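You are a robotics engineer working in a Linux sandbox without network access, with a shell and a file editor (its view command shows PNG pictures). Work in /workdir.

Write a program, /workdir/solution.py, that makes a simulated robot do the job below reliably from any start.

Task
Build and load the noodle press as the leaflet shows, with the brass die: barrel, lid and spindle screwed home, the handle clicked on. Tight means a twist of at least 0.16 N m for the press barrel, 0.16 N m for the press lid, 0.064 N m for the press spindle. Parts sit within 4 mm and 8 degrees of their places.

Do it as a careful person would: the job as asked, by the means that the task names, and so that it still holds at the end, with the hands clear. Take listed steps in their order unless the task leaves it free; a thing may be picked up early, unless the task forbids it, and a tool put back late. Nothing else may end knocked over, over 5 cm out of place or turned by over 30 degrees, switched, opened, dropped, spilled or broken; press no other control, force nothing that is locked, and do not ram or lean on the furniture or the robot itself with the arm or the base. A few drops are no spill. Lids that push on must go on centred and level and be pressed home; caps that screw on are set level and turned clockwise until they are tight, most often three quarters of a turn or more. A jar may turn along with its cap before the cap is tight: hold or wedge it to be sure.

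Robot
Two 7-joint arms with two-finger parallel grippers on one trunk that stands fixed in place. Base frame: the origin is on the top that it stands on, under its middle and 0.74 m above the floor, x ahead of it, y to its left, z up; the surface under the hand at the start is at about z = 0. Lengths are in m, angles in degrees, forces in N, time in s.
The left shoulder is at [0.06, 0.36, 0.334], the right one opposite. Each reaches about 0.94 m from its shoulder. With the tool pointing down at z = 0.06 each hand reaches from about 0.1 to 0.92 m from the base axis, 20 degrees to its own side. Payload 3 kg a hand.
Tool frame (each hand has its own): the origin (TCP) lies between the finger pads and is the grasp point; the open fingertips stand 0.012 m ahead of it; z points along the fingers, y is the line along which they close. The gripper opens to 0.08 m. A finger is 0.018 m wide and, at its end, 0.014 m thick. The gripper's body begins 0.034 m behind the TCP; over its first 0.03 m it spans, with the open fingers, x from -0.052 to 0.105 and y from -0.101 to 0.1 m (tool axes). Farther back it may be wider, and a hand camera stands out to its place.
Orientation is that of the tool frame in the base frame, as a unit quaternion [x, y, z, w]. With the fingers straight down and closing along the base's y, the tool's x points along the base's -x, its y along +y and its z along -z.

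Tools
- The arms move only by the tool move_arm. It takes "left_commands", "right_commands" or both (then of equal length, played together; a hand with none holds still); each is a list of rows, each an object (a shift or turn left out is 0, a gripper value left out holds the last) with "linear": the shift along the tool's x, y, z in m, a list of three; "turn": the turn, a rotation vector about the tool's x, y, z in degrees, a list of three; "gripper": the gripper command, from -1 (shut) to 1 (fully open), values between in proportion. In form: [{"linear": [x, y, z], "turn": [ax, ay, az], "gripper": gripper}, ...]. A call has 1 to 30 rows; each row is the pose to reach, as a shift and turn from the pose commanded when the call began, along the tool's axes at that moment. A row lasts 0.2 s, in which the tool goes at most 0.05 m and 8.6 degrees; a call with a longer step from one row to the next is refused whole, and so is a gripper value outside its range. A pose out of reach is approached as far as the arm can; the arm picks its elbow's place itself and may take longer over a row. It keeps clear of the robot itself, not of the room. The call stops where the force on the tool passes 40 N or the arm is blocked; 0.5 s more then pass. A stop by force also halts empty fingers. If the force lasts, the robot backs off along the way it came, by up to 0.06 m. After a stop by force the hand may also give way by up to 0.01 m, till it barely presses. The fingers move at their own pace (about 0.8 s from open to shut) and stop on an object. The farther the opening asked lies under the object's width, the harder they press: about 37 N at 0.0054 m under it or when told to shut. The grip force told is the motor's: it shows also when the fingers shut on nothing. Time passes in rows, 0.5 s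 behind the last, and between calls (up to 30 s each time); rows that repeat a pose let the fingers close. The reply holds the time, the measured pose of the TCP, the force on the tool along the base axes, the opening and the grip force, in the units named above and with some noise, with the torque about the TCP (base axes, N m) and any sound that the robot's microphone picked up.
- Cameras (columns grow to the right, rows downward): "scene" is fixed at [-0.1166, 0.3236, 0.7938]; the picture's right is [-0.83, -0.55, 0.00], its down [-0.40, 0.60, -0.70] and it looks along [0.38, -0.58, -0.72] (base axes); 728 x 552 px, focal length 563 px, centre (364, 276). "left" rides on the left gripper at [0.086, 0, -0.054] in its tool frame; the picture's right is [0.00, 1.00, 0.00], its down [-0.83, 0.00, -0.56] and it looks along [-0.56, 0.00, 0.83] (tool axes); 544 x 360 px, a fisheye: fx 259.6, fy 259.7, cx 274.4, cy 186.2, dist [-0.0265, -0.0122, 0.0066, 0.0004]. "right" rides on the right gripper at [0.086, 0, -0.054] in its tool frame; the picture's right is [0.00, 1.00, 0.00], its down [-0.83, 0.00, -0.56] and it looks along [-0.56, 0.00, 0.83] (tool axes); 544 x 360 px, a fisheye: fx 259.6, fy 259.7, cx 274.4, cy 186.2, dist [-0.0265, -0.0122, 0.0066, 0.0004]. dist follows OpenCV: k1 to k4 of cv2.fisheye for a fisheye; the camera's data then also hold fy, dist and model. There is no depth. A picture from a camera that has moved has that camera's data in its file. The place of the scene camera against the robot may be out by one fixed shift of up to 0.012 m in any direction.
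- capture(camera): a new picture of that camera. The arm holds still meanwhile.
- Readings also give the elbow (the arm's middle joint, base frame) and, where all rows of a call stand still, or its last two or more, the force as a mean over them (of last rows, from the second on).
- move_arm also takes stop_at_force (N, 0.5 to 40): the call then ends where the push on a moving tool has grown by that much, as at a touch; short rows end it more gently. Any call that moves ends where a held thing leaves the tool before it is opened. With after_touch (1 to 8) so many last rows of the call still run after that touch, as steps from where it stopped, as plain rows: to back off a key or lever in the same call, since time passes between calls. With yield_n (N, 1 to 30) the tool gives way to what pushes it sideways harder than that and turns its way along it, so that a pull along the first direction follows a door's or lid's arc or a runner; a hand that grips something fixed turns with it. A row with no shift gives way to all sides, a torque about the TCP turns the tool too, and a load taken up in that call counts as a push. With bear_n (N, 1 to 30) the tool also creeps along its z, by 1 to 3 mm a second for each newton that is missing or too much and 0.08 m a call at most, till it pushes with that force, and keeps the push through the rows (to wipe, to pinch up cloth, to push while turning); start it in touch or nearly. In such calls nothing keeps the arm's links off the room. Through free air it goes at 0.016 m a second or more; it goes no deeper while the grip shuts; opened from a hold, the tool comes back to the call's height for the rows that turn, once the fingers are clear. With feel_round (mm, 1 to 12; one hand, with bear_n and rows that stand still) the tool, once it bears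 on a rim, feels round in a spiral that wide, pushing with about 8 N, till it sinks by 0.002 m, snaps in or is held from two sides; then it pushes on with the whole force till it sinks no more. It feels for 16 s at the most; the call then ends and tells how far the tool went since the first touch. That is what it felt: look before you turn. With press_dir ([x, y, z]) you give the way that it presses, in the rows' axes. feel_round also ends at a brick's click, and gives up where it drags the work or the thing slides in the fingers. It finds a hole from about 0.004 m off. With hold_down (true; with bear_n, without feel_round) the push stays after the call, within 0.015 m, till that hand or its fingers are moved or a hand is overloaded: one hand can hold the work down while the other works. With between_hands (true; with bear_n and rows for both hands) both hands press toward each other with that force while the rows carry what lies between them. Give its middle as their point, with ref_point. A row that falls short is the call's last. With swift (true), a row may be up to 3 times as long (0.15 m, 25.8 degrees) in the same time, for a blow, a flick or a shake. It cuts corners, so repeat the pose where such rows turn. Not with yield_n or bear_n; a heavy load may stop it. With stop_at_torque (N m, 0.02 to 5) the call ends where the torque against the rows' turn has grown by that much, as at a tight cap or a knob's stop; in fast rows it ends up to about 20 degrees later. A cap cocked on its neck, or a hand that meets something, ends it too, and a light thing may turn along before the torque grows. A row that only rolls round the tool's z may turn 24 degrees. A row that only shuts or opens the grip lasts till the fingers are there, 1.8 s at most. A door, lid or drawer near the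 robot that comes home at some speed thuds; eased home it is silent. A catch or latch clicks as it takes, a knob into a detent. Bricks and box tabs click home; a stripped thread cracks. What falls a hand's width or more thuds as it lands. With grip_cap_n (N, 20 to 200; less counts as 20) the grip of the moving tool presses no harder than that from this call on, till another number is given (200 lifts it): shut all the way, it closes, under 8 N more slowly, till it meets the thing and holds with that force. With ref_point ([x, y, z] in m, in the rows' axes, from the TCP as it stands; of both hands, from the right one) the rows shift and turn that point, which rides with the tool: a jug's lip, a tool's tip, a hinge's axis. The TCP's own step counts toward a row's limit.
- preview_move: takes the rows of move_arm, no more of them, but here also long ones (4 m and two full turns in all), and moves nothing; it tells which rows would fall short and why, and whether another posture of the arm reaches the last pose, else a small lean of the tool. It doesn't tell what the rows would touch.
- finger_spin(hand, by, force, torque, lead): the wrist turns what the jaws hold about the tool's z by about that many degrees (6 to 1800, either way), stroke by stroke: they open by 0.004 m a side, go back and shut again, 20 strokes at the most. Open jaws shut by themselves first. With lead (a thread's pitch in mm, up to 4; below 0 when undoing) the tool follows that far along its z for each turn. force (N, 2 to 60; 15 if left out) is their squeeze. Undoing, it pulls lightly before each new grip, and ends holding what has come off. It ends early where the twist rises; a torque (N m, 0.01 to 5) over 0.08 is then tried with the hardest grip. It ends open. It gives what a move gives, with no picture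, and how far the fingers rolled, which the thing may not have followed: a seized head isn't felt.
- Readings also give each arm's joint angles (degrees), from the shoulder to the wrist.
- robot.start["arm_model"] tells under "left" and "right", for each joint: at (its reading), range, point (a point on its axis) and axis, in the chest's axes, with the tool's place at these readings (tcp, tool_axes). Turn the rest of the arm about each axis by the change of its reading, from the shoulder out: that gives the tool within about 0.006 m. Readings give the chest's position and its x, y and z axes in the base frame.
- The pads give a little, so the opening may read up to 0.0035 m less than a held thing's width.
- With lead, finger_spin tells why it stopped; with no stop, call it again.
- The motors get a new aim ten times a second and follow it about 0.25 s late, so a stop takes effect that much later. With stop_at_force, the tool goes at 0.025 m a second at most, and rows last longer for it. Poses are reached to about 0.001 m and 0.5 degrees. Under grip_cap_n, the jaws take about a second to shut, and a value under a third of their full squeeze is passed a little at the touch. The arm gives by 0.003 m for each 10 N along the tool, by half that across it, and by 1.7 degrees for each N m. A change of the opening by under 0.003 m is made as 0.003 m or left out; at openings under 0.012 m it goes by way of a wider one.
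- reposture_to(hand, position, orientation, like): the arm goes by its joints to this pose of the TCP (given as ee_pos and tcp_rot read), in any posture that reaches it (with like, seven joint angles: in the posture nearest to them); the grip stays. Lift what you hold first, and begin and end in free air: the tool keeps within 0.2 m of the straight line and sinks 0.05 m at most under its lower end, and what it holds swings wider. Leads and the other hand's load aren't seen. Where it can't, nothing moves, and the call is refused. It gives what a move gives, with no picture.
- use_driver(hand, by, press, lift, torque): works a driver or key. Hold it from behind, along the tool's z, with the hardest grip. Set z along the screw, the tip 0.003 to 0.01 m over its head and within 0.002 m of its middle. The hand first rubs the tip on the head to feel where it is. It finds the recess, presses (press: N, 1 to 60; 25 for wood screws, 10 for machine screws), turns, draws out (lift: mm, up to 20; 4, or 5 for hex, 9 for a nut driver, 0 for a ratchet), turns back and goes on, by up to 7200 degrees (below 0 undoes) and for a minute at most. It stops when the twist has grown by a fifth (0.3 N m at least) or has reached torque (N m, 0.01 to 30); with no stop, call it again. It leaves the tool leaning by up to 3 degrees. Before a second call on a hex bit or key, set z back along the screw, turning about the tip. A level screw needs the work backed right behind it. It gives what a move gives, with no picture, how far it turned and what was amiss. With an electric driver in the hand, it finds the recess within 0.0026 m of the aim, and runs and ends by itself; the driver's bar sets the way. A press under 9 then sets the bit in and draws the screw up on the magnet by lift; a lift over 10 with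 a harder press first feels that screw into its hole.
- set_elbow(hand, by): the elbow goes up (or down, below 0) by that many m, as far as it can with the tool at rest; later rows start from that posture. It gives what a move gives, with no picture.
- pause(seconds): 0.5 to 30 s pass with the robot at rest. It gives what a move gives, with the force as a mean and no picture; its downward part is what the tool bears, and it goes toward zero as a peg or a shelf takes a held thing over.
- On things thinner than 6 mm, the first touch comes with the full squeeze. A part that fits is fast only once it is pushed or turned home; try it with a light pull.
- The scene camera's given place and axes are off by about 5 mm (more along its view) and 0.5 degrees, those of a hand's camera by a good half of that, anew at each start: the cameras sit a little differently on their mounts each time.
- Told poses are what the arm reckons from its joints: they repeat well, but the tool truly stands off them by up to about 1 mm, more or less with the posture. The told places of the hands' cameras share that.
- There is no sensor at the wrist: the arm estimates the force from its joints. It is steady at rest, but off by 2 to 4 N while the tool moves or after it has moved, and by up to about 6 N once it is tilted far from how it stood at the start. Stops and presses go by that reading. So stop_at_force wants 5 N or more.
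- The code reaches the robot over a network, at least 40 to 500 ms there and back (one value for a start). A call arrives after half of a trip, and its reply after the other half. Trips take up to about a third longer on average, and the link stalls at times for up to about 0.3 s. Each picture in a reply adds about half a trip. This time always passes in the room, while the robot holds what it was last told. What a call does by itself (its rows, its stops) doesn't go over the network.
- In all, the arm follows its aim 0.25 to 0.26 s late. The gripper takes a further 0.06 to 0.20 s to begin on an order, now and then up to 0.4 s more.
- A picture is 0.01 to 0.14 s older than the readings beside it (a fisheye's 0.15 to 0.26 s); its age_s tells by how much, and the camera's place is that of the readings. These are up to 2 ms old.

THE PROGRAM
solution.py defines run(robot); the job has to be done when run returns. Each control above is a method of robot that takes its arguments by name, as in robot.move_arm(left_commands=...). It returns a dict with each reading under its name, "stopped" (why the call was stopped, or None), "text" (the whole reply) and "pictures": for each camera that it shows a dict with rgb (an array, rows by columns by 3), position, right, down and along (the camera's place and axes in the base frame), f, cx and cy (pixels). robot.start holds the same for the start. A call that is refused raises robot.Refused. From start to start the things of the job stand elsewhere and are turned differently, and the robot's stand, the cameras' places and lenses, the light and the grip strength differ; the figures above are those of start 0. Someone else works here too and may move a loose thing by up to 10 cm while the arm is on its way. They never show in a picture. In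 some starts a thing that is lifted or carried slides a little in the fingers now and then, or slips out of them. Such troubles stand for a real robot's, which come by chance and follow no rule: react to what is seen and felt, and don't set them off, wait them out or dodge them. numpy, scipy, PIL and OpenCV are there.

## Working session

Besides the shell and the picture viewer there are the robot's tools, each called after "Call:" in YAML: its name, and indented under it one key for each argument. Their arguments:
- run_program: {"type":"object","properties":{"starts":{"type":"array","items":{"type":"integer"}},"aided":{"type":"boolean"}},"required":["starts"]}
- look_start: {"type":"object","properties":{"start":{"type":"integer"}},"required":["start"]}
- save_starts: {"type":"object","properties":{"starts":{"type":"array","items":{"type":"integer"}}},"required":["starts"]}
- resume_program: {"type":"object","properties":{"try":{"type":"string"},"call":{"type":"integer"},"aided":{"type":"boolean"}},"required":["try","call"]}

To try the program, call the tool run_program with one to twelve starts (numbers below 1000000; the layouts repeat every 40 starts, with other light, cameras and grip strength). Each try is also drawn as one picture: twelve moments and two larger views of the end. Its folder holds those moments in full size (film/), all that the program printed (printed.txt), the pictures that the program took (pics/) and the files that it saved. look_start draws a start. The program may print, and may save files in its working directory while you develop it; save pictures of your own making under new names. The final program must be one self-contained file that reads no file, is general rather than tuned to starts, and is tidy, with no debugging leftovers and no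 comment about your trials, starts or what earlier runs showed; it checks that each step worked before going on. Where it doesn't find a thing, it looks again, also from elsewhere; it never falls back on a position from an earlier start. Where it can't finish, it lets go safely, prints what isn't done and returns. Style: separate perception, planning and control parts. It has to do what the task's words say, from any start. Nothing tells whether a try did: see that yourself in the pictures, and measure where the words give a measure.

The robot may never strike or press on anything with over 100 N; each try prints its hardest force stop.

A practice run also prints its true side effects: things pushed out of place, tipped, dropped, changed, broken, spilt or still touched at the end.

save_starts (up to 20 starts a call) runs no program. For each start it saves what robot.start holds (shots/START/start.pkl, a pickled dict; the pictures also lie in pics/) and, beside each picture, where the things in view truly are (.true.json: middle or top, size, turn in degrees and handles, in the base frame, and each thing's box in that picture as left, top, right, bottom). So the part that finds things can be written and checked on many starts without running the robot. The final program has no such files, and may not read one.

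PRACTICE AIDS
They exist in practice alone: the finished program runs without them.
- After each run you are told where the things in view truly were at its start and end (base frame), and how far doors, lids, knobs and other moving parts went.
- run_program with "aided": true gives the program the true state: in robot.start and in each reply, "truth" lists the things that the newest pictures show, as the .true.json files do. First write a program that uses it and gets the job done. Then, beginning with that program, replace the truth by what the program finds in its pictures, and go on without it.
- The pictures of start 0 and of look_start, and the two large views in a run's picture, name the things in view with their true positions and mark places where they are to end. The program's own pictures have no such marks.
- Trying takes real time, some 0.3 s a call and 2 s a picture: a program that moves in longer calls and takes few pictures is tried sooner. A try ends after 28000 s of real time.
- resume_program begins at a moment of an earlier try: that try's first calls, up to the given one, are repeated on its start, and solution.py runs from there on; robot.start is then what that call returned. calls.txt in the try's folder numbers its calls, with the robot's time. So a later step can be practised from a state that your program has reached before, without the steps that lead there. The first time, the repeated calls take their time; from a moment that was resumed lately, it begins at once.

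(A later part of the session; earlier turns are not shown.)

```bash
cd /workdir && ls && wc -l src/*.py && cat dev/mk.sh && cat dev/sum.sh
```

```text
dev
pics
runs
shots
solution.py
src
src_041
src_047
src_050
src_063
start0
trace.txt
v
   303 src/a_base.py
   271 src/b1_view.py
   361 src/b2_find.py
   611 src/c_plan.py
   331 src/d_control.py
   478 src/e_job.py
  2355 total
#!/bin/sh
cd /workdir; cat src/*.py dev/trace.py $1 > solution.py; python3 -c "import solution"
#!/bin/sh
# sum.sh 041 : troubles and oddities of all starts of a run
for d in /workdir/runs/$1_start*; do echo "== $(basename $d) $(tail -1 $d/trace.txt | cut -c1-7)"; cut -c1-${W:-150} $d/trace.txt | awk '
/FIT/{if(n>1)print "   ("name": "n" set-in tries)"; name=$3; n=0}
/ feel .* part z/{if(name!="spindle")n++}
/ orbit /{n++}
/TROUBLE|CLIMB|RECOVER|NONE| shove |no cross|REFUSED|table \[|False err|thud|crack|left the tool/{print}
/ slide /{if($4<0.15 || $8>2.5)print}
END{if(n>1)print "   ("name": "n" set-in tries)"}'; done
```

```bash
cd /workdir && cat src/e_job.py
```

```text
# =============================================================================================
# The job
# =============================================================================================

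class Lookout:
    """Takes the cameras where they are needed, and keeps the scene up to date."""

    MOST_LEAN = 3.0
    SWEEPS = ((0.35, 0), (0.45, 40), (0.38, -40))

    def __init__(self, scene, planner, mover):
        self.scene, self.planner, self.mover = scene, planner, mover
        self.finder = Finder(scene)

    def view_from(self, arm, pose):
        self.mover.travel(arm, pose)
        return arm.view()

    def accept(self, name, sighting):
        """Note a sighting if it is good enough."""
        if sighting.score < KINDS[name].least:
            return False
        self.scene.things[name] = sighting.pose
        clutter = self.scene.clutter
        if clutter and clutter.clearance(foot_of(name, sighting.pose)) < 0:
            self.scene.clutter = clutter.without(cones_of(name, sighting.pose))
        return True

    def spot(self, name, chart, expected=None):
        """Look for a part on a chart, and for what it stands in.  Returns whether it was found."""
        if name in CARRIERS:
            carrier = CARRIERS[name][0]
            self.accept(carrier, self.finder.find(carrier, chart, self.scene.things.get(carrier)))
        return self.accept(name, self.finder.find(name, chart, expected))

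    def sweep(self, ahead, swing):
        """Views of the whole table, half of them by each hand."""
        views = []
        for arm in self.mover.ready_first:
            own = [self.view_from(arm, frame((ahead, arm.side * y, 0.36),
                                             hand_axes((swing - 90) * arm.side, -21)))
                   for y in (-0.04, 0.14, 0.32, 0.5)]
            arm.eye.wood = wood_tone(own)
            views += own
        return views

    def survey(self):
        """Find everything on the table, and learn how each camera sits on its hand."""
        views = []
        for sweep in self.SWEEPS:
            views += self.sweep(*sweep)
            chart = Chart(views)
            if all([self.accept(name, self.finder.find(name, chart))
                    for name in KINDS if name not in self.scene.things]):
                break
        if "stand" not in self.scene.things:
            raise Trouble("the stand is not to be seen")
        self.scene.clutter = Clutter(chart, self.scene.fixed + self.scene.guards + self.scene.cones(KINDS))
        self.calibrate()
        for name, pose in list(self.scene.things.items()):
            if name != "stand":
                self.accept(name, self.finder.settle(name, pose, views))

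    def calibrate(self):
        neck, views = apply(self.scene.things["stand"], 0.06 * UP), []
        for arm in self.mover.ready_first:
            for swing, reach in ((-90, 0.155), (0, 0.155), (0, 0.22), (90, 0.155), (45, 0.29)):
                pose = self.planner.viewpoint(arm, neck, reach, swing - 90 * arm.side)
                if pose is not None:
                    views.append(self.view_from(arm, pose))
        self.scene.things["stand"], support = calibrate(self.scene.things["stand"], views)
        if support < 0.3:
            raise Trouble("the cameras can't make out the stand")

    def views_of(self, place, reach, lean):
        """Views of a place from two sides, by the hand that is already out if it can."""
        for arm in self.mover.ready_first:
            poses = [self.planner.viewpoint(arm, place, reach, swing - 60 * arm.side, lean, 45)
                     for swing in (-50, 50)]
            if all(pose is not None for pose in poses):
                return [self.view_from(arm, pose) for pose in poses]
        return []

    def review(self, chart, near, sought):
        """Look again for the loose things around a place; the sought part may have pushed them."""
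        for name in KINDS:
            pose = self.scene.things.get(name)
            if name in (sought, *self.scene.press) or pose is None:
                continue
            if np.linalg.norm((middle_of(name, pose) - near)[:2]) < 0.17:
                sighting = Finder(self.scene.without(sought)).find(name, chart, pose)
                if sighting.score > KINDS[name].lookalike:
                    self.accept(name, sighting)

    def search(self, name, near=None, expected=None):
        """Find a part that is not where it was thought to be, first nearby and then everywhere."""
        views = [] if near is None else self.views_of((*near[:2], 0.0), 0.35, -20)
        if views:
            chart = Chart(views, near, (0.2, 0.2))
            self.review(chart, near, name)
            if self.spot(name, chart, expected):
                return
        if near is not None and self.search_press(name):
            return
        for sweep in self.SWEEPS:
            views += self.sweep(*sweep)
            if self.spot(name, Chart(views)):
                return
        raise Trouble(f"the {name} is not to be seen")

    def search_press(self, name):
        """Look for a part on the press, in its place or caught on the rim."""
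        part = PARTS[name]
        poses = [self.scene.on_axis(height, HANDLE_YAW) for height in (part.home, part.rim)]
        views = self.views_of(middle_of(name, poses[1]), 0.2, 0)
        if not views:
            return False
        best = max((self.finder.on_press(name, pose, views) for pose in poses),
                   key=lambda sighting: sighting.score)
        if name == "dough" and best.score < 0.2 and self.finder.loaded(views[0]):
            best = Sighting(poses[0], 1.0)
        if best.score < 0.2:
            return False
        self.scene.things[name] = best.pose
        if (best.pose[2, 3] < (part.rim + part.seat) / 2 + 0.001
                and (name != "barrel" or tilt_of(best.pose) < self.MOST_LEAN)):
            self.scene.mount(name, best.pose)
        return True

    def confirm(self, arm, name):
        """Look closely for a part where it was last seen.  Returns whether it is still there; if
        not, it is searched for."""
        before = self.scene.things[name]
        seen = self.spot(name, Chart([arm.view()], middle_of(name, before), (0.12, 0.12)), before)
        now = self.scene.things[name]
        if seen and np.linalg.norm(middle_of(name, now) - middle_of(name, before)) < 0.015:
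            return True
        self.search(name, middle_of(name, now), now if seen else None)
        return False

    def askew(self, arm, name):
        """Whether the hand's camera shows a tall part leaning where it has been set on the press."""
        sighting = self.finder.leaning(name, arm.view())
        return sighting.support < 0.2 or tilt_of(sighting.pose) > self.MOST_LEAN

    def at_home(self, arm, name):
        """Whether the hand's camera shows a part all the way down in its place on the press."""
        if name == "dough":
            return self.finder.loaded(arm.view())
        home = self.scene.on_axis(PARTS[name].home, heading(self.scene.things[name][:3, 0]))
        sighting = self.finder.on_press(name, home, [arm.view()])
        return sighting.support > 0.25 and distance(sighting.pose, home) < 0.003


class Handler:
    """Picks parts up, carries them and sets them down."""

    OFFSETS = [np.zeros(3)] + [radius * level(first + angle) for radius, first in ((0.0018, 0), (0.0032, 30))
                               for angle in (0, 180, 60, 240, 120, 300)]

    def __init__(self, scene, planner, mover, lookout):
        self.scene, self.planner, self.mover, self.lookout = scene, planner, mover, lookout
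        self.finder = lookout.finder

    def bring(self, name):
        """Take a part to its place on the press, by way of the table if it has to be regripped."""
        for _ in range(5):
            transfer = self.take(name)
            arm, goal = transfer.grasp.arm, transfer.goal
            if transfer.rest is None:
                self.set_in(arm, goal)
                return
            self.lay_down(arm, goal)
            self.lookout.search(name, goal[:3, 3], transfer.rest)
        raise Trouble(f"the {name} could not be turned upright")

    def take(self, name):
        """Look closely at a part and pick it up.  Returns the transfer that this begins."""
        if name not in self.scene.things:
            self.lookout.search(name)
        for _ in range(6):
            if name in self.scene.press:
                raise Trouble(f"the {name} has turned up on the press")
            transfer = self.planner.transfer(name)
            if transfer is None:
                self.shove(name)
                continue
            if self.approach(transfer.grasp):
                self.close_on(transfer.grasp)
                return transfer
        raise Trouble(f"the {name} keeps turning up elsewhere")

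    def approach(self, grasp):
        """Hover over a part and look again.  Returns whether the grasp, slightly corrected, still
        holds good."""
        arm, name, planned = grasp.arm, grasp.name, grasp.tool
        self.planner.failures.append(planned)
        self.mover.travel(arm, shifted(planned, Planner.HOVER * UP))
        if not self.lookout.confirm(arm, name):
            return False
        grasp.tool = self.scene.things[name] @ np.linalg.inv(grasp.in_hand)
        if not alike(grasp.tool, planned, 0.005, 6):
            self.planner.failures.pop()
            return False
        return arm.reaches([grasp.tool, shifted(grasp.tool, (Planner.HOVER + 0.02) * UP)])

    def shove(self, name):
        """Shift a part that the fingers can't get around out into the open."""
        shove = self.planner.shove(name)
        arm, tool, place = shove.arm, shove.tool, middle_of(name, self.scene.things[name])
        back = -Planner.HOVER * tool[:3, 2]
        self.mover.travel(arm, shifted(tool, back + 0.012 * UP))
        arm.open_to(0.08)
        if not self.lookout.confirm(arm, name):
            return
        arm.open_to(Planner.SHOVE_OPENING)
        if shove.on_top:
            arm.ease(shifted(tool, 0.007 * UP))
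            if arm.feel(tool[2, 3] - 0.012, 5):
                arm.wipe(shove.shift, 4)
        elif arm.ease(tool):
            arm.ease(shifted(tool, shove.shift))
            arm.move(shifted(arm.aim, -0.005 * unit(shove.shift)))
        arm.move(shifted(arm.aim, back + 0.012 * UP), 0.02)
        self.lookout.search(name, place + shove.shift)

    def close_on(self, grasp):
        """Go down around a part, grip it, see that it sits between the fingers, and lift it."""
        arm, name, pose = grasp.arm, grasp.name, self.scene.things[grasp.name]
        arm.open_to(grasp.opening)
        arm.descend(grasp.tool)
        width, squeeze = grasp.width, 0.0023 + 0.0003 * len(self.planner.failures)
        if not (arm.grip_softly(width, squeeze) if name == "dough" else arm.grip(width)):
            raise Trouble(f"the fingers did not get hold of the {name}")
        closing = grasp.tool[:3, 1]
        pose = shifted(pose, (arm.pose - grasp.tool)[:3, 3] @ closing * closing)
        tcp, square = arm.pose[:3, 3], unit(np.cross(closing, pose[:3, 2]))
        if pose[2, 2] > 0.9:   # the flat pads straighten a part that leans toward one of them
            pose = frame(tcp, turn(square, np.degrees(closing @ pose[:3, 2]))) @ frame(-tcp) @ pose
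        grasp.view = arm.view()
        if name != "dough":
            sighting = self.finder.gripped(name, pose, grasp.view)
            if sighting.support < 0.15 or distance(sighting.pose, pose) > 0.0045:
                raise Trouble(f"the {name} does not sit between the fingers as it should")
        grasp.in_hand, arm.grasp = np.linalg.inv(arm.pose) @ pose, grasp
        arm.rise(0.04)

    def carry(self, arm, goal):
        """Take the held part to a pose.  Returns how it sits in the fingers there."""
        grasp = arm.grasp
        self.mover.travel(arm, goal @ np.linalg.inv(grasp.in_hand))
        self.planner.failures.clear()
        return self.seating(arm)

    def seating(self, arm):
        """The held part's pose in the tool's frame, allowing for how it has slid since the grip."""
        grasp, view = arm.grasp, arm.view()
        slide = self.finder.slide(grasp.name, grasp.in_hand, grasp.view, view)
        if slide.support < 0.08:
            raise Trouble(f"the {grasp.name} has shifted too far in the fingers")
        in_hand = grasp.in_hand if alike(slide.pose, grasp.in_hand, 0.0008, 1.5) else slide.pose
        if grasp.name == "spindle":
            hanging = self.finder.hanging("spindle", arm.pose @ in_hand, view)
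            if hanging.support > 0.25:
                return np.linalg.inv(arm.pose) @ hanging.pose
        return in_hand

    def lay_down(self, arm, goal):
        grasp = arm.grasp
        tool = goal @ np.linalg.inv(self.carry(arm, shifted(goal, 0.04 * UP)))
        arm.move(shifted(tool, 0.01 * UP), 0.01)
        arm.feel(tool[2, 3] - (0 if grasp.name == "dough" else 0.001), 6)
        arm.release(grasp.opening, Planner.HOVER)

    def set_in(self, arm, goal):
        """Lower the held part into its place, feeling for it if it catches on the rim."""
        name, part = arm.grasp.name, PARTS[arm.grasp.name]
        depth = part.rim - part.seat
        beyond = 0 if name in ("dough", "piston") else 0.006
        in_hand = self.carry(arm, shifted(goal, (depth + 0.02 + STUB_SLIDE * (name == "spindle")) * UP))
        for offset in self.OFFSETS:
            seated = shifted(goal, offset) @ np.linalg.inv(in_hand)
            above = shifted(seated, (depth + 0.004) * UP)
            arm.move_exactly(above)
            arm.feel(seated[2, 3] - beyond, part.push)
            if name == "spindle":
                entered = self.start_thread(arm, above, in_hand)
            else:
                inside = seated[2, 3] + min(depth - 0.002, 0.006)
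                if arm.pose[2, 3] > inside and name != "dough" and not offset.any():
                    arm.feel_round(part.push)
                entered = arm.pose[2, 3] < inside
            if entered:
                self.scene.mount(name, goal)
                arm.release(arm.grasp.width + 0.012, 0.05)
                return
            arm.move(shifted(above, 0.012 * UP), 0.01)
            in_hand = self.seating(arm)
        raise Trouble(f"the {name} does not go into its place")

    def start_thread(self, arm, above, in_hand):
        """Turn the spindle by hand, and try with a light pull whether its thread has caught."""
        arm.orbit((arm.pose @ in_hand)[:3, 3], STARTING_TURN, 5)
        if arm.tug():
            return True
        arm.rise(0.015)
        self.mover.travel(arm, shifted(above, 0.012 * UP))
        return False

    def let_go(self, arm):
        """Put down whatever the hand holds, by feel, and lift the hand clear."""
        grasp = arm.grasp
        if grasp and arm.holds():
            arm.back_off(0.02)
            goal, beyond = self.scene.things[grasp.name], 0.0
            if grasp.name == "spindle":
                way = self.planner.way_down(grasp)
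                goal, beyond, self.scene.things[grasp.name] = way.goal, 0.02, way.rest
            tool = goal @ np.linalg.inv(grasp.in_hand)
            self.mover.travel(arm, shifted(tool, 0.04 * UP))
            arm.feel(tool[2, 3] - beyond, 6, step=0.003)
        arm.open_to(arm.gap + 0.016)
        arm.back_off(np.clip(0.36 - arm.aim[2, 3], 0, Planner.HOVER))


class Job:
    """Builds the press, part by part, and checks every step."""

    ATTEMPTS = 9

    def __init__(self, robot):
        self.link = Link(robot)
        self.arms = [Arm(self.link, name) for name in ("left", "right")]
        self.scene = Scene([arm.kinematics.shoulder for arm in self.arms])
        self.planner = Planner(self.scene, self.arms)
        self.mover = Mover(self.planner, self.arms)
        self.lookout = Lookout(self.scene, self.planner, self.mover)
        self.handler = Handler(self.scene, self.planner, self.mover, self.lookout)

    def run(self):
        missing = list(PARTS)
        try:
            for arm in self.arms:
                arm.open_to(0.08)
                arm.rise(max(0.36 - arm.aim[2, 3], 0))
            self.lookout.survey()
            while missing:
                self.fit(missing[0])
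                del missing[0]
        except Trouble as trouble:
            print(f"Stopped, as {trouble}.")
        self.withdraw()
        print(f"Not fitted: {', '.join(missing)}." if missing else "The press is built and loaded.")

    def withdraw(self):
        for arm in self.arms:
            try:
                if not arm.parked:
                    self.handler.let_go(arm)
                    self.mover.park(arm)
            except Trouble as trouble:
                print(f"The {arm.name} arm stays where it is, as {trouble}.")

    def fit(self, name):
        for attempt in range(self.ATTEMPTS):
            try:
                if attempt:
                    self.recover(name)
                if name not in self.scene.press:
                    self.handler.bring(name)
                self.secure(name)
                return
            except Trouble as trouble:
                print(f"Trying again, as {trouble}.")
        raise Trouble(f"the {name} could not be fitted")

    def recover(self, name):
        """Free the hand, and find out where the part is now."""
        arm = self.mover.ready_first[0]
        lost_at = arm.pose if arm.grasp and not arm.holds() else None
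        if not arm.parked:
            self.handler.let_go(arm)
        last = self.scene.things.get(name) if lost_at is None else lost_at
        if name in self.scene.press:
            self.scene.press.remove(name)
        if last is not None and self.scene.over_press(last) and self.lookout.search_press(name):
            return
        self.lookout.search(name, None if last is None else last[:3, 3])

    def secure(self, name):
        """Make a part that has been set in fast, and see that it is home."""
        if PARTS[name].pitch:
            self.screw_home(name)
        elif name == "handle":
            self.click_on()
        elif name == "die":
            self.tamp(name)
        if not self.lookout.at_home(self.look_down_on(name), name):
            if PARTS[name].pitch:
                self.unscrew(name)
            elif name == "piston":
                self.tamp(name)
            raise Trouble(f"the {name} is not all the way home")
        self.scene.things[name][2, 3] = PARTS[name].home

    def look_down_on(self, name):
        """An arm whose camera is over a part on the press."""
        arm = self.mover.ready_first[0]
        if not self.scene.over_press(arm.aim) or tilt_of(arm.aim) < 140:
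            arm, tool = self.planner.from_above(name, self.mover.ready_first)
            self.mover.travel(arm, shifted(tool, 0.05 * UP))
        return arm

    def reach_around(self, name):
        """Put a hand's open fingers around a part that sits on the press.  Returns the arm."""
        arm, tool = self.planner.from_above(name, self.mover.ready_first)
        self.mover.travel(arm, shifted(tool, 0.05 * UP))
        if name == "barrel" and self.lookout.askew(arm, name):
            raise Trouble("the barrel stands askew on the stand")
        arm.open_to(PARTS[name].width + 0.028)
        arm.descend(tool)
        return arm

    def tamp(self, name):
        """Push a part that may stick in its seat down with the fingertips."""
        part = PARTS[name]
        arm, tool = self.planner.from_above(name, self.mover.ready_first)
        self.mover.travel(arm, shifted(tool, 0.05 * UP))
        arm.open_to(Planner.SHOVE_OPENING)
        down = part.seat + KINDS[name].height + FINGERTIP
        arm.feel(down - 0.003 * (name == "die"), part.push)
        if name == "die" and arm.pose[2, 3] > down + 0.0018:
            arm.feel_round(part.push)
        proud = arm.pose[2, 3] > down + 0.0018
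        arm.rise(0.03)
        arm.open_to(part.width + 0.012)
        if proud:
            raise Trouble(f"the {name} stands proud of its seat")

    def leave(self, arm, name):
        arm.release(PARTS[name].width + 0.016, 0.05)

    def screw_home(self, name):
        part, arm = PARTS[name], self.reach_around(name)
        tight = any(arm.spin(0.43 * part.thread, part.pitch, part.torque) for _ in range(3))
        self.leave(arm, name)
        if not tight:
            raise Trouble(f"the {name} does not get tight")

    def unscrew(self, name):
        """Back a part off that has jammed on its thread, and leave it level on its seat."""
        part, arm = PARTS[name], self.reach_around(name)
        arm.spin(-part.thread, -part.pitch, 2 * part.torque)
        arm.feel(arm.aim[2, 3] - 0.006, part.push)
        self.leave(arm, name)

    def click_on(self):
        """Turn the handle crosswise, press it down, and try it with a light pull."""
        part, pose = PARTS["handle"], self.scene.things["handle"]
        arm = self.reach_around("handle")
        if not arm.grip(part.width):
            raise Trouble("the fingers did not get hold of the handle")
        sighting = self.lookout.finder.on_press("handle", pose, [arm.view()])
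        swing = wrap(HANDLE_YAW - heading((sighting.pose if sighting.support > 0.25 else pose)[:3, 0]), 180)
        arm.move(frame(arm.aim[:3, 3], turn(UP, swing) @ arm.aim[:3, :3]))
        pose[:3, :3] = turn(UP, HANDLE_YAW)
        start = arm.aim
        arm.feel(start[2, 3] - 0.02, 32)
        arm.move(shifted(start, (arm.pose[2, 3] - start[2, 3]) * UP))
        fast = arm.tug()
        self.leave(arm, "handle")
        if not fast:
            raise Trouble("the handle did not click on")


def run(robot):
    Job(robot).run()
```

```bash
cd /workdir && cat src/b2_find.py; cat dev/st2.py
```

```text
def bodies(cones):
    return [cone.surface(rings=2, around=20) for cone in cones]


def grown(mask, pixels):
    return cv2.dilate(mask, np.ones((2 * int(pixels) + 1,) * 2, np.uint8)) > 0


def share_of(batches, presumed, weight=50):
    """The mean of some batches of values, drawn toward a presumed one if they are few."""
    values = np.concatenate(batches)
    return (values.sum() + presumed * weight) / (len(values) + weight)


def likeness_of(name, pose, views, others):
    """How much of a thing's silhouette has its colour; and how far that colour ends at the
    silhouette and gives way to the bare table."""
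    kind, inside, beside, beyond, wood = KINDS[name], [], [], [], []
    mirrors = name == "barrel" and abs(pose[2, 2]) > 0.9   # on end, it shows the table, darkened
    for view in views:
        shape = view.cover(bodies(cones_of(name, pose)))
        core = view.cover(bodies(cone.placed(pose) for cone in kind.plain or kind.solids))
        width = 1 + 0.004 * view.focal[0] / distance(view.camera, pose)
        edge, near, far = (grown(shape, 2 + step * width) for step in range(3))
        seen = view.free > 0
        bare = seen & (view.cover(bodies(others), spare=2) == 0)
        within = seen & ~grown(1 - core, 1)
        dark = np.clip(-4 * view.shine[within] - 0.4, 0, 1)
        inside.append(np.maximum(likeness(view.tint[within], kind.colour), mirrors * dark))
        close, distant = (view.tint[bare & band] for band in (near & ~edge, far & ~near))
        beside.append(likeness(close, kind.colour))
        beyond.append(likeness(distant, kind.colour))
        wood.append(likeness(distant, "wood"))
    spill = max(share_of(beside, 0.2) - share_of(beyond, 0.2), 0)
    return share_of(inside, 0.0, 10), share_of(wood, 0.8) * (1 - spill)


def facing(views, point, count=4):
    """The nearest few of the views that have this point in sight."""
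    return sorted((view for view in views if sample(view.free, view.project(point[None]))[0]),
                  key=lambda view: np.linalg.norm(view.camera[:3, 3] - point))[:count]


def hub_likeness(pose, view):
    """How well the handle's hub suits this pose: by its outline, and by its flat ends, which
    shine evenly but for the dark socket in the lower one."""
    pose, _ = refine("handle", pose, [view], [0.008 * X, 0.008 * Y])
    pose, merit = refine("hub", pose, [view], [0.001 * X, 0.001 * Y])
    for height, outward in ((0, -1), (23, 1)):
        sight = unit(view.camera[:3, 3] - apply(pose, height / 1000 * UP))
        if outward * sight @ pose[:3, 2] > 0.6:
            face, middle = (sample(view.light, view.project(circle.placed(pose).surface()))
                            for circle in (ring(8.3, height), ring(2.5, height)))
            merit *= np.interp(face.std(), (0.13, 0.25), (1, 0.4))
            merit *= 1 if (np.median(face) - middle.mean() > 0.25) == (height == 0) else 0.7
    return merit


class Chart:
    """Views laid out on level planes over the table, so that they can be searched like maps."""

    CELL = 0.003

    def __init__(self, views, middle=(0.39, 0.0), half=(0.35, 0.75)):
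        self.views = views
        self.corner = np.subtract(middle[:2], half)
        cells = np.indices(np.rint(2 * np.array(half) / self.CELL).astype(int) + 1)
        self.places = self.corner + self.CELL * np.moveaxis(cells, 0, -1)

    def layers(self, colour, height, hidden):
        """For each view: where it sees the colour at this height, where it sees at all, and
        how steeply it looks down."""
        points = np.dstack([self.places, np.full(self.places.shape[:2], height)])
        for view in self.views:
            pixels = view.project(points)
            seen = sample(view.free * (1 - view.cover(bodies(hidden), spare=2)), pixels)
            yield (likeness(sample(view.tint, pixels), colour), seen,
                   unit(view.camera[:3, 3] - points)[..., 2])

    def mosaic(self, colour, height, hidden):
        """Where the colour shows at this height, going by the steepest views, and where any
        view sees at all."""
        total = weight = 0
        for like, seen, steep in self.layers(colour, height, hidden):
            total, weight = total + like * seen * steep ** 8, weight + seen * steep ** 8
        known = np.minimum(weight / 0.02, 1).astype(np.float32)
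        return (total / (weight + 1e-6) * known).astype(np.float32), known

    @cached_property
    def openness(self):
        """How much of the table around each place is bare wood."""
        wood, known = (ndimage.uniform_filter(each, 41) for each in self.mosaic("wood", 0.0, ()))
        return (wood + 0.02) / (known + 0.04)

    def sections(self, name, pose, heights):
        """The signed distance from a thing's solids, on small level grids around the origin."""
        ticks = np.arange(-38, 39) * self.CELL
        points = np.stack(np.meshgrid(ticks, ticks, heights, indexing="ij"), -1)
        return np.min([cone.clearance(points) for cone in cones_of(name, pose)], axis=0)

    def candidates(self, name, rest, hidden, count=4):
        """The likeliest poses of a thing that rests on the table at the angle `rest`."""
        kind, pose = KINDS[name], resting(name, rest)
        heights = np.arange(0.001, 0.1, 0.003)
        sections = self.sections(name, pose, heights)
        areas = np.sum(sections < 0, axis=(0, 1))
        like, known = self.mosaic(kind.colour, heights[areas > 0.93 * areas.max()][-1], hidden)

        def share(mask):
            hits, seen = (cv2.filter2D(each, -1, mask / mask.sum(), borderType=cv2.BORDER_CONSTANT)
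                          for each in (like, known))
            return hits / (seen + 0.1)

        yaws = np.arange(0, (kind.period or 1) if rest % 180 == 0 else 180, 10)
        plans = [ndimage.rotate(sections.min(axis=2), yaw, reshape=False, order=1, cval=1.0)
                 for yaw in yaws]
        scores = np.array([share(plan < 0) - share(np.abs(plan - 0.009) < 0.005) for plan in plans])
        scores *= np.minimum(0.4 + 1.5 * self.openness, 1)
        best, score = np.argmax(scores, axis=0), np.max(scores, axis=0)
        peaks = np.argwhere((score == ndimage.maximum_filter(score, 13))
                            & (score > max(0.15, 0.5 * score.max())))
        peaks = sorted(map(tuple, peaks), key=lambda cell: -score[cell])[:count]
        return [resting(name, rest, yaws[best[cell]] + flip, self.places[cell])
                for cell in peaks for flip in ((0,) if rest % 180 == 0 else (0, 180))]


class Clutter:
    """Whatever else stands on the table, as the distance from it.

    Its footprint is where no view sees wood, apart from the known things and their shadows.  It
    is taken to be no taller than it is wide, and to slope away as a propped-up leaflet does.
    """

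    CELL = 0.006
    TALLEST = 0.28

    def __init__(self, chart, known):
        self.chart, self.known = chart, known
        wood = sightings = 0
        for like, seen, _ in chart.layers("wood", 0.0, [cone.padded(0.01) for cone in known]):
            wood = np.maximum(wood, ndimage.uniform_filter(like * seen, 3))
            sightings = sightings + seen
        footprint = ndimage.binary_opening((wood < 0.5) & (sightings > 0.9), np.ones((3, 3)))
        footprint = ndimage.binary_closing(footprint, np.ones((3, 3)))[::2, ::2]
        labels, _ = ndimage.label(footprint)
        widths = np.sqrt(np.bincount(labels.ravel()))[labels] * self.CELL
        depths = np.zeros(footprint.shape)
        for row in range(1, len(depths)):
            depths[row] = (depths[row - 1] + self.CELL) * footprint[row]
        slope = 1.8 * ndimage.maximum_filter1d(depths, 9, axis=1)
        self.heights = np.minimum(np.minimum(slope, widths), self.TALLEST) * footprint
        levels = np.arange(0, self.TALLEST + 0.08, self.CELL)
        self.field = ndimage.distance_transform_edt(levels >= self.heights[..., None]) * self.CELL
        self.corner = np.append(chart.corner, 0.0)
        self.wood = ndimage.uniform_filter(wood, 9)[::2, ::2]
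        self.widths = widths * footprint

    def without(self, cones):
        """The clutter that is left when something in it has been recognised."""
        return Clutter(self.chart, self.known + cones)

    def under(self, points, layer):
        return ndimage.map_coordinates(layer, ((points - self.corner) / self.CELL)[:, :2].T, order=0)

    def bare(self, points):
        """Which of these points lie over wood that was in plain sight."""
        return self.under(points, self.wood) > 0.7

    def bulky(self, points):
        """Which of these points lie in something far bigger than any part."""
        return self.under(points, self.widths) > 0.13

    def clearance(self, points):
        cells = np.moveaxis((points - self.corner) / self.CELL, -1, 0)
        return ndimage.map_coordinates(self.field, cells, order=1, mode="nearest") - self.CELL / 2


@dataclass
class Sighting:
    """A pose, and the shares of: the outline that lies on edges, the silhouette that has the right
    colour, and the surroundings that show only the table."""
    pose: np.ndarray
    support: float = 0.0
    fill: float = 1.0
    free: float = 1.0
    odds: float = 1.0

    @property
    def score(self):
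        return self.odds * self.support * self.fill * self.free ** 2


CARRIERS = {"dough": ("saucer", 0.004), "spindle": ("block", 0.006)}


def wood_tone(views):
    """The chroma that most of the table has in these views."""
    points = box_points(np.linspace(0.15, 0.5, 30), np.linspace(-0.6, 0.5, 80), (0,))
    pixels = [view.project(points) for view in views]
    return np.median(np.vstack([sample(view.chroma, each)[sample(view.free, each) > 0.99]
                                for view, each in zip(views, pixels)]), axis=0)


class Finder:
    """Finds the things of the job in views, given what the scene already holds."""

    def __init__(self, scene):
        self.scene = scene

    def others(self, name, near=None):
        """The solids of the other things, or only of those that stand near a place."""
        cones = self.scene.cones(other for other in self.scene.things if other != name)
        return [cone for cone in cones
                if near is None or np.linalg.norm((cone.start - near)[:2]) < 0.15]

    def settle(self, name, pose, views, reach=0.008):
        """Fit a thing that rests near `pose`, sliding and turning it where it lies."""
        middle = middle_of(name, pose)
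        views = facing(views, middle)
        if not views:
            return Sighting(pose)
        swing = 9 if abs(pose[2, 2]) < 0.9 or KINDS[name].period else 0
        swing = 30 if name == "spindle" and pose[2, 2] > 0.9 else swing
        turns, pivot = [swing * UP] * (swing > 0), middle
        if propped(name, pose):
            turns.append(8 * pose[:3, 0])
            pivot = min(apply(pose, surface_of(name)), key=lambda point: point[2])
        pose, support = refine(name, pose, views, [reach * X, reach * Y], turns, pivot,
                               self.others(name, middle))
        return Sighting(pose, support, *likeness_of(name, pose, views, self.others(name)))

    def find(self, name, chart, expected=None):
        """The best sighting of a thing anywhere on the chart, however it lies."""
        kind = KINDS[name]
        hidden = self.scene.cones(other for other in self.scene.things
                                  if other != name and kind.colour in KINDS[other].colours)
        guesses = [(pose, 1.0 if rest == kind.rests[0] else 0.85)
                   for rest in kind.rests for pose in chart.candidates(name, rest, hidden)]
        carrier, height = CARRIERS.get(name, (None, 0))
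        if carrier in self.scene.things:
            seat = frame(self.scene.things[carrier][:3, 3] + height * UP)
            guesses = [(shifted(pose, height * UP * (distance(pose, seat) < 0.05)), 0.8 * odds)
                       for pose, odds in guesses] + [(seat, 1.1)]
        if expected is not None:
            guesses.append((expected, 1.1))
        sightings = [self.weigh(name, self.settle(name, pose, chart.views), odds)
                     for pose, odds in guesses]
        if name == "barrel":
            sightings += self.comb(name, sightings, chart.views)
        if name == "spindle":
            sightings += self.prop_up(name, sightings, chart.views)
        best = max(sightings, key=lambda sighting: sighting.score, default=Sighting(np.eye(4)))
        if name == "handle" and best.score > kind.least:
            return self.roll(best, chart.views)
        rivals = [best, replace(self.settle(name, best.pose, chart.views, 0.004), odds=best.odds)]
        if 180 in kind.rests and abs(best.pose[2, 2]) > 0.9:
            flipped = on_table(name, best.pose[:3, :3] @ turn(X, 180), middle_of(name, best.pose))
            rivals.append(replace(self.settle(name, flipped, chart.views), odds=0.85 * best.odds))
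        return max(rivals, key=lambda sighting: sighting.score)

    def comb(self, name, sightings, views):
        """Colour can mislead on a shiny part: around doubtful sightings, try it at every heading."""
        places = []
        for sighting in sorted(sightings, key=lambda sighting: -sighting.score):
            place = middle_of(name, sighting.pose)
            if not 0.05 < sighting.score < 0.3:
                break
            if all(np.linalg.norm((place - other)[:2]) > 0.015 for other in places):
                places.append(place)
        poses = [resting(name, KINDS[name].rests[0], yaw, place)
                 for place in places[:3] for yaw in range(0, 360, 18)]
        return [self.weigh(name, self.settle(name, pose, views, 0.015), 1.0) for pose in poses]

    def prop_up(self, name, sightings, views):
        """Where a long part seems to lie against something, try it with either end up on that."""
        poses = [resting(name, rest, heading(sighting.pose[:3, 0]), middle_of(name, sighting.pose))
                 for sighting in sightings if abs(sighting.pose[2, 2]) < 0.1 for rest in (60, 74, 106)]
        fits = [self.weigh(name, self.settle(name, pose, views, 0.015), 0.8) for pose in poses
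                if clearance_from(self.others(name), apply(pose, surface_of(name))) < 0.008]
        return [fit for fit in fits if fit.score > 2 * KINDS[name].least]

    def roll(self, sighting, views):
        """The handle's grips look the same however it is rolled about them; go by its hub."""
        axes, place = sighting.pose[:3, :3], middle_of("handle", sighting.pose)
        poses = [on_table("handle", axes @ turn(X, angle), place) for angle in range(0, 360, 90)]
        pose = max(poses, key=lambda pose: (1 + 0.1 * pose[2, 2]) * sum(
            hub_likeness(pose, view) for view in facing(views, place, 2)))
        return replace(self.settle("handle", pose, views, 0.004), odds=sighting.odds)

    def weigh(self, name, sighting, odds):
        """Lower the odds of a sighting at the table's outskirts, where something else stands, and
        where it may be a lookalike because the table is not known to have been bare there."""
        pose, clutter = sighting.pose, self.scene.clutter
        foot = foot_of(name, pose)
        spine = apply(pose, np.linspace(0.1 * UP, 0.9 * UP, 7) * KINDS[name].height)
        carrier = CARRIERS.get(name, (None,))[0] if name == "dough" or pose[2, 2] > 0.9 else None
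        others = self.scene.cones(other for other in self.scene.things if other not in (name, carrier))
        if foot[0, 0] > 0.64 or abs(foot[0, 1]) > 0.67:
            odds *= 0.4
        if (clearance_from(self.scene.fixed + others, spine) < -0.003
                or clutter and clutter.bulky(foot)):
            odds *= 0.15
        bare = clutter and clutter.clearance(foot) > 0
        if not bare and odds * sighting.score < KINDS[name].lookalike:
            odds *= 0.15
        return replace(sighting, odds=odds)

    def gripped(self, name, pose, view):
        """Fit a part that the fingers have just closed on; it still rests where it did."""
        across = unit(np.cross(view.tool[:3, 1], UP))
        return Sighting(*refine(name, pose, [view], [0.005 * across],
                                others=self.others(name, pose[:3, 3])))

    def slide(self, name, in_hand, before, now):
        """A part's pose in the tool's frame in a later view; it may have slid and swung between
        the pads since the view `before`, which shows it at `in_hand`."""
        def moved(values):
            return frame((0.01 * values[0], 0, 0.01 * values[1]), turn(Y, 14 * values[2])) @ in_hand

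        later, back = copy(before), before.tool @ np.linalg.inv(now.tool)
        later.tone, later.tint = now.tone, now.tint
        others = self.others(name, before.tool[:3, 3]) + [
            cone.placed(back) for cone in self.others(name, now.tool[:3, 3])]
        mirrors = KINDS[name].colour == "steel"
        earlier, edges = (Edges(view, name, before.tool @ in_hand, reach, others, not mirrors)
                          for view, reach in ((before, 2.5), (later, 40)))
        edges.offsets -= earlier.offsets[:, :1]
        edges.weights *= np.sqrt(earlier.weights[:, :1])
        near, far = (align([edges], lambda values: edges.shifts(before.tool @ moved(values)),
                           np.zeros(3), reluctance) for reluctance in (None, 0.15))
        values, support = far if far[1] > 1.25 * near[1] else near
        return Sighting(moved(values), support)

    def hanging(self, name, pose, view):
        """Fit the angle at which a long part hangs from the fingers."""
        _, closing, _, tcp = view.tool[:3].T
        return Sighting(*refine(name, pose, [view], [], [4 * closing, 2 * np.cross(closing, UP)], tcp))

    def on_press(self, name, pose, views):
        """Fit a part that sits on the press: how high and how it is turned, and from several
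        views also how far off centre and tilted."""
        below = self.scene.cones(other for other in self.scene.press if other != name)
        several = len(views) > 1
        shifts = [0.008 * UP] + [0.006 * X, 0.006 * Y] * several
        turns = [30 * UP] if KINDS[name].period else [8 * X, 8 * Y] * several
        pose, support = refine(name, pose, views, shifts, turns, others=below)
        return Sighting(pose, support, likeness_of(name, pose, views, below)[0])

    def leaning(self, name, view):
        """Fit the tilt of a tall part whose foot sits on the press."""
        below = self.scene.cones(other for other in self.scene.press if other != name)
        return Sighting(*refine(name, self.scene.things[name], [view], [0.004 * UP], [8 * X, 8 * Y],
                                others=below))

    def loaded(self, view):
        """Whether the barrel's mouth shows pale dough, not the dark glow of the die."""
        mouth = ring(15, 1000 * KINDS["barrel"].height).placed(self.scene.things["barrel"])
        tint = view.tint[view.cover(bodies([mouth])) > 0]
        return np.maximum(likeness(tint, "cream"), likeness(tint, "steel")).mean() > 0.4
import glob,re,sys,numpy as np
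rows=[]
for f in sorted(glob.glob('runs/*/trace.txt')):
    run=f.split('/')[1]
    if int(run[:3])<46: continue
    L=open(f).read().split('\n'); first=True
    for i,l in enumerate(L):
        if 'FIT' in l or 'gripped' in l: first=True
        m=re.search(r'hanging \d+ ([\d.]+)/.*deg err \[(.*?)\] tilt (\d+)/(\d+).*before err \[(.*?)\] tilt (\d+)/',l)
        if m and first:
            first=False
            nxt=[x for x in L[i+1:i+6] if ' feel ' in x]
            ok=len(nxt)>1 and 'feel True' in nxt[1]
            rows.append((run[:3]+':'+run[9:],float(m[1]),np.hypot(*eval(m[2])[:2]),np.hypot(*eval(m[5])[:2]),int(m[3]),int(m[4]),ok))
print(len(rows),'first try ok',sum(r[-1] for r in rows),'mean err after %.2f before %.2f'%(np.mean([r[2] for r in rows]),np.mean([r[3] for r in rows])))
print(' '.join('%.1f/%.1f(%d/%d)%s'%(r[2],r[3],r[4],r[5],'' if r[6] else 'X') for r in rows))
```

```bash
cd /workdir && cat src/d_control.py
```

```text
# =============================================================================================
# Control
# =============================================================================================

class Link:
    """The robot, with its latest readings."""

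    def __init__(self, robot):
        self.robot = robot
        self.readings = dict(robot.start)

    def call(self, tool, **arguments):
        try:
            reply = getattr(self.robot, tool)(**arguments)
        except self.robot.Refused as refusal:
            raise Trouble(f"{tool} was refused: {refusal}") from None
        if "left_ee_pos" in reply:
            self.readings = reply
        return reply


def eased(steps):
    """Fractions of a way that takes `steps` full steps, with shorter ones at both ends."""
    count = int(np.ceil(steps)) + 2
    speeds = np.minimum(1.0, (np.minimum(np.arange(count), np.arange(count)[::-1]) + 1) / 3)
    return np.cumsum(speeds) / speeds.sum()


def straight_path(start, goal, step=0.04, turn_step=7.5):
    swing = Rotation.from_matrix(start[:3, :3].T @ goal[:3, :3]).as_rotvec(degrees=True)
    steps = max(distance(start, goal) / step, np.linalg.norm(swing) / turn_step)
    return [frame((1 - t) * start[:3, 3] + t * goal[:3, 3], start[:3, :3] @ turn(swing, t))
            for t in eased(steps)]


class Arm:
    """One arm with its hand and camera.  Keeps track of the pose that it was last told to hold."""

    ROWS_PER_CALL = 30
    PARKED = np.array([0.0, -30.0, -90.0, 110.0, -30.0, 70.0, -45.0])

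    def __init__(self, link, name):
        self.link, self.name = link, name
        self.kinematics = Kinematics(link.robot.start, name)
        self.side = self.kinematics.side
        self.eye = Eye()
        self.grasp = None
        self.aim = self.pose
        self.parked = False

    def reading(self, key):
        return self.link.readings[f"{self.name}_{key}"]

    @property
    def pose(self):
        return frame(self.reading("ee_pos"), Rotation.from_quat(self.reading("tcp_rot")).as_matrix())

    @property
    def joints(self):
        return np.array(self.reading("joint angles"))

    @property
    def gap(self):
        return self.reading("finger_gap")

    def holds(self):
        """Whether the fingers press on something; a light squeeze may not show in every reading."""
        for _ in range(3):
            if self.gap > 0.008 and self.reading("finger_force") > 0.5:
                return True
            self.link.call("pause", seconds=0.5)
        return False

    def check_hold(self):
        grasp = self.grasp
        if grasp and not self.holds():
            raise Trouble(f"the {grasp.name} slipped out of the fingers")
        if grasp and grasp.name == "spindle" and self.gap < 0.015 and not grasp.dangles:
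            grasp.dangles, grasp.in_hand = True, grasp.in_hand @ frame(-STUB_SLIDE * UP)
            raise Trouble("the spindle has slid down between the fingers")

    def rows(self, poses):
        steps = np.linalg.inv(self.aim) @ np.asarray(poses)
        turns = Rotation.from_matrix(steps[:, :3, :3]).as_rotvec(degrees=True)
        for before, rotation in zip(turns, turns[1:]):
            if np.linalg.norm(rotation - before) > 180:   # carry on past half a turn
                rotation -= 360 * unit(rotation)
        return [{"linear": step[:3, 3].tolist(), "turn": rotation.tolist()}
                for step, rotation in zip(steps, turns)]

    def send(self, rows, **options):
        return self.link.call("move_arm", **{f"{self.name}_commands": rows}, **options)

    def reaches(self, poses):
        """Whether the robot itself expects to get along these poses."""
        picks = np.unique(np.linspace(0, len(poses) - 1, self.ROWS_PER_CALL).round().astype(int))
        rows = self.rows(np.asarray(poses)[picks])
        return "fall short" not in self.link.call(
            "preview_move", **{f"{self.name}_commands": rows})["text"]

    def follow(self, poses, **options):
        """Go along the poses, one a row.  Returns why the arm stopped early, or None."""
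        while len(poses):
            batch, poses = poses[:self.ROWS_PER_CALL], poses[self.ROWS_PER_CALL:]
            reply = self.send(self.rows(batch), **options)
            stopped, self.aim = reply["stopped"], np.array(batch[-1])
            if "out of reach" in reply["text"] and not alike(self.aim, self.pose, 0.003, 2):
                stopped = stopped or "the arm fell short"
            if stopped:
                self.aim = self.pose
            self.check_hold()
            if stopped and "left the tool" in stopped:
                nearest = np.argmin([distance(pose, self.aim) + angle_between(pose, self.aim) / 200
                                     for pose in batch])
                poses = [*batch[nearest:], *poses]
            elif stopped:
                return stopped
        return None

    def glide(self, poses):
        """Go along the poses through free air, and come to rest."""
        stopped = self.follow([*poses, *poses[-1:]])
        if stopped:
            raise Trouble(f"the {self.name} arm did not get through: {stopped}")

    def move(self, goal, step=0.04):
        self.glide(straight_path(self.aim, goal, step))

    def move_exactly(self, goal):
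        for _ in range(3):
            self.move(goal, 0.02)
            if alike(goal, self.pose, 0.0007, 0.7):
                return
            self.aim = self.pose

    def rise(self, height):
        self.move(shifted(self.aim, height * UP), 0.02)

    def back_off(self, height):
        """Rise by up to this height.  Returns whether the arm got there."""
        return not self.follow(straight_path(self.aim, shifted(self.aim, height * UP), 0.02))

    def feel(self, height, force, step=0.001):
        """Go up or down to this height, unless the force grows first.  Returns whether it did."""
        start, way = self.aim, height - self.aim[2, 3]
        shares = np.linspace(0, 1, int(abs(way) / step) + 2)[1:]
        stopped = self.follow([shifted(start, share * way * UP) for share in (*shares, 1)],
                              stop_at_force=force)
        if stopped and "row's line" in stopped:
            self.aim = shifted(start, (self.pose[2, 3] - start[2, 3]) * UP)
        return bool(stopped)

    def tug(self):
        """Whether what the fingers hold stays where it is under a light pull."""
        start, height = self.aim, self.pose[2, 3]
        fast = self.feel(start[2, 3] + 0.006, 7) or self.pose[2, 3] < height + 0.002
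        self.move(start)
        return fast

    def ease(self, goal):
        """Go slowly to a pose, unless the hand meets something firm.  Returns whether it got there."""
        return not self.follow(straight_path(self.aim, goal, 0.005), stop_at_force=12)

    def descend(self, goal):
        """Come straight down to a pose from just above, with the fingers open."""
        self.move_exactly(shifted(goal, 0.045 * UP))
        if self.feel(goal[2, 3], 12, step=0.005):
            raise Trouble(f"the {self.name} hand met something on its way down")
        self.move_exactly(goal)

    def reposture(self, joints):
        goal = self.kinematics.tools([joints])[0]
        self.link.call("reposture_to", hand=self.name, position=goal[:3, 3].tolist(),
                       orientation=Rotation.from_matrix(goal[:3, :3]).as_quat().tolist(),
                       like=joints.tolist())
        self.aim = self.pose
        self.check_hold()

    def raise_elbow(self):
        self.link.call("set_elbow", hand=self.name, by=0.2)
        self.aim = self.pose

    def swing(self, first, last):
        """The tool's poses as the arm swings from one posture to another, gently at both ends."""
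        tools = self.kinematics.tools(np.linspace(first, last, 12))
        steps = 11 * max(max(distance(a, b) / 0.045, angle_between(a, b) / 7.5)
                         for a, b in zip(tools, tools[1:]))
        return self.kinematics.tools(first + np.append(0, eased(steps))[:, None] * (last - first))

    def open_to(self, opening):
        self.grasp = None
        self.send([{"gripper": float(np.clip(opening / 0.04 - 1, -1, 1))}])

    def release(self, opening, height):
        """Open and rise; if one finger is under the part, draw back from it first."""
        self.open_to(opening)
        if abs(self.aim[2, 1]) > 0.1:
            self.move(self.aim @ frame(-0.03 * UP), 0.01)
        self.rise(height)

    def grip(self, width):
        self.open_to(0.0)
        return self.holds() and abs(self.gap - width) < 0.0045

    def grip_softly(self, width, squeeze):
        """Take hold of something that dents, asking for no more than this squeeze.

        Jaws that touch a thing close a little farther than asked, which is hold enough.  So they
        are asked for ever so slightly less each time, until that happens.
        """
        for opening in np.arange(width - 0.001, width - squeeze, -0.00025):
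            self.open_to(width + 0.006)
            self.open_to(opening)
            if 0.0007 < opening - self.gap < 0.0028 and self.gap < width - 0.002:
                self.open_to(self.gap)
                if self.holds():
                    return True
        self.open_to(width + 0.006)
        return False

    def orbit(self, point, degrees, force):
        """Turn clockwise about the vertical through a point, pushing down all the while."""
        down = -self.aim[2, :3]
        rows = [{"turn": (angle * down).tolist()} for angle in np.linspace(0, degrees, 30)[1:]]
        self.send(rows, ref_point=apply(np.linalg.inv(self.aim), point).tolist(),
                  bear_n=force, press_dir=down.tolist())
        self.aim = self.pose
        self.check_hold()

    def feel_round(self, force):
        """Push down, and feel round in a spiral for the place where the tool sinks."""
        self.send([{}], bear_n=force, feel_round=4, press_dir=(-self.aim[2, :3]).tolist())
        self.aim = self.pose
        self.check_hold()

    def wipe(self, shift, force):
        """Shift the tool sideways, pushing down all the while."""
        rows = self.rows([shifted(self.aim, share * shift) for share in eased(20)])
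        self.send(rows, bear_n=force, press_dir=(-self.aim[2, :3]).tolist())
        self.aim = self.pose

    def spin(self, degrees, pitch, torque):
        """Screw what is between the fingers, and raise the elbow, which sags with every stroke.
        Returns whether it went tight."""
        self.grasp = None
        reply = self.link.call("finger_spin", hand=self.name, by=round(degrees), force=20,
                               lead=pitch, torque=torque)
        self.raise_elbow()
        return "torque asked for" in (reply["stopped"] or "")

    def view(self):
        picture = self.link.call("capture", camera=self.name)["pictures"][self.name]
        return View(picture, self.eye, self.pose, self.gap)


class Mover:
    """Takes one hand at a time along planned routes, with the other arm folded out of the way."""

    SAFE_HEIGHT = 0.34
    SLANTS = (0.0, 0.6, 1.5)

    def __init__(self, planner, arms):
        self.planner, self.arms = planner, arms

    @property
    def ready_first(self):
        """The arms, the one that is already out first."""
        return sorted(self.arms, key=lambda arm: arm.parked)

    @staticmethod
    def home(arm):
        return frame((0.42, 0.44 * arm.side, 0.36), hand_axes(0))

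    def travel(self, arm, goal):
        for other in self.arms:
            if other is not arm:
                self.park(other)
        if arm.parked:
            arm.reposture(arm.kinematics.posture(self.home(arm)))
            arm.parked = False
        self.drive(arm, goal)

    def drive(self, arm, goal):
        """Go to a pose; where there is no direct way, by a change of posture high in the open."""
        if self.cross(arm, goal):
            return
        if not self.cross(arm, self.planner.staging(arm, arm.aim)):
            self.climb(arm)
        arm.reposture(arm.kinematics.posture(self.planner.staging(arm, goal)))
        if not self.cross(arm, goal):
            self.planner.barred[arm].append(goal)
            raise Trouble(f"there is no free way for the {arm.name} arm")

    def ways(self, arm, goal):
        """Yields free ways to a pose, the most direct first, each in two legs: across, and down."""
        if alike(arm.aim, goal, 0.015, 10):
            yield [], straight_path(arm.aim, goal)
        for first in range(len(self.SLANTS)):
            postures = self.planner.route(arm, goal, self.SLANTS[first:])
            if postures is not None:
                swing = arm.swing(*postures)
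                yield [*straight_path(arm.aim, swing[0]), *swing[1:]], straight_path(swing[-1], goal)

    def cross(self, arm, goal):
        """Go to a pose if there is a free way that the arm can follow.  Returns whether there is."""
        for across, down in self.ways(arm, goal):
            if arm.reaches(across + down):
                if self.planner.elbow_room(arm, arm.kinematics.posture(goal)[None]) < 0.04:
                    arm.glide(across)
                    arm.raise_elbow()
                    arm.glide(down)
                else:
                    arm.glide(across + down)
                return True
        return False

    def climb(self, arm):
        """Feel a way up from a tight spot: straight, along the fingers, or slanting toward home."""
        for way in [UP, UP, -arm.aim[:3, 2], unit((self.home(arm) - arm.aim)[:3, 3])] * 2:
            if arm.aim[2, 3] < self.SAFE_HEIGHT:
                arm.follow(straight_path(arm.aim, shifted(arm.aim, 0.1 * way), 0.02), stop_at_force=15)
        if arm.aim[2, 3] < self.SAFE_HEIGHT - 0.1:
            raise Trouble(f"the {arm.name} arm does not get clear")

    def park(self, arm):
        if not arm.parked:
            self.drive(arm, self.home(arm))
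            arm.reposture(arm.PARKED)
            arm.parked = True
```

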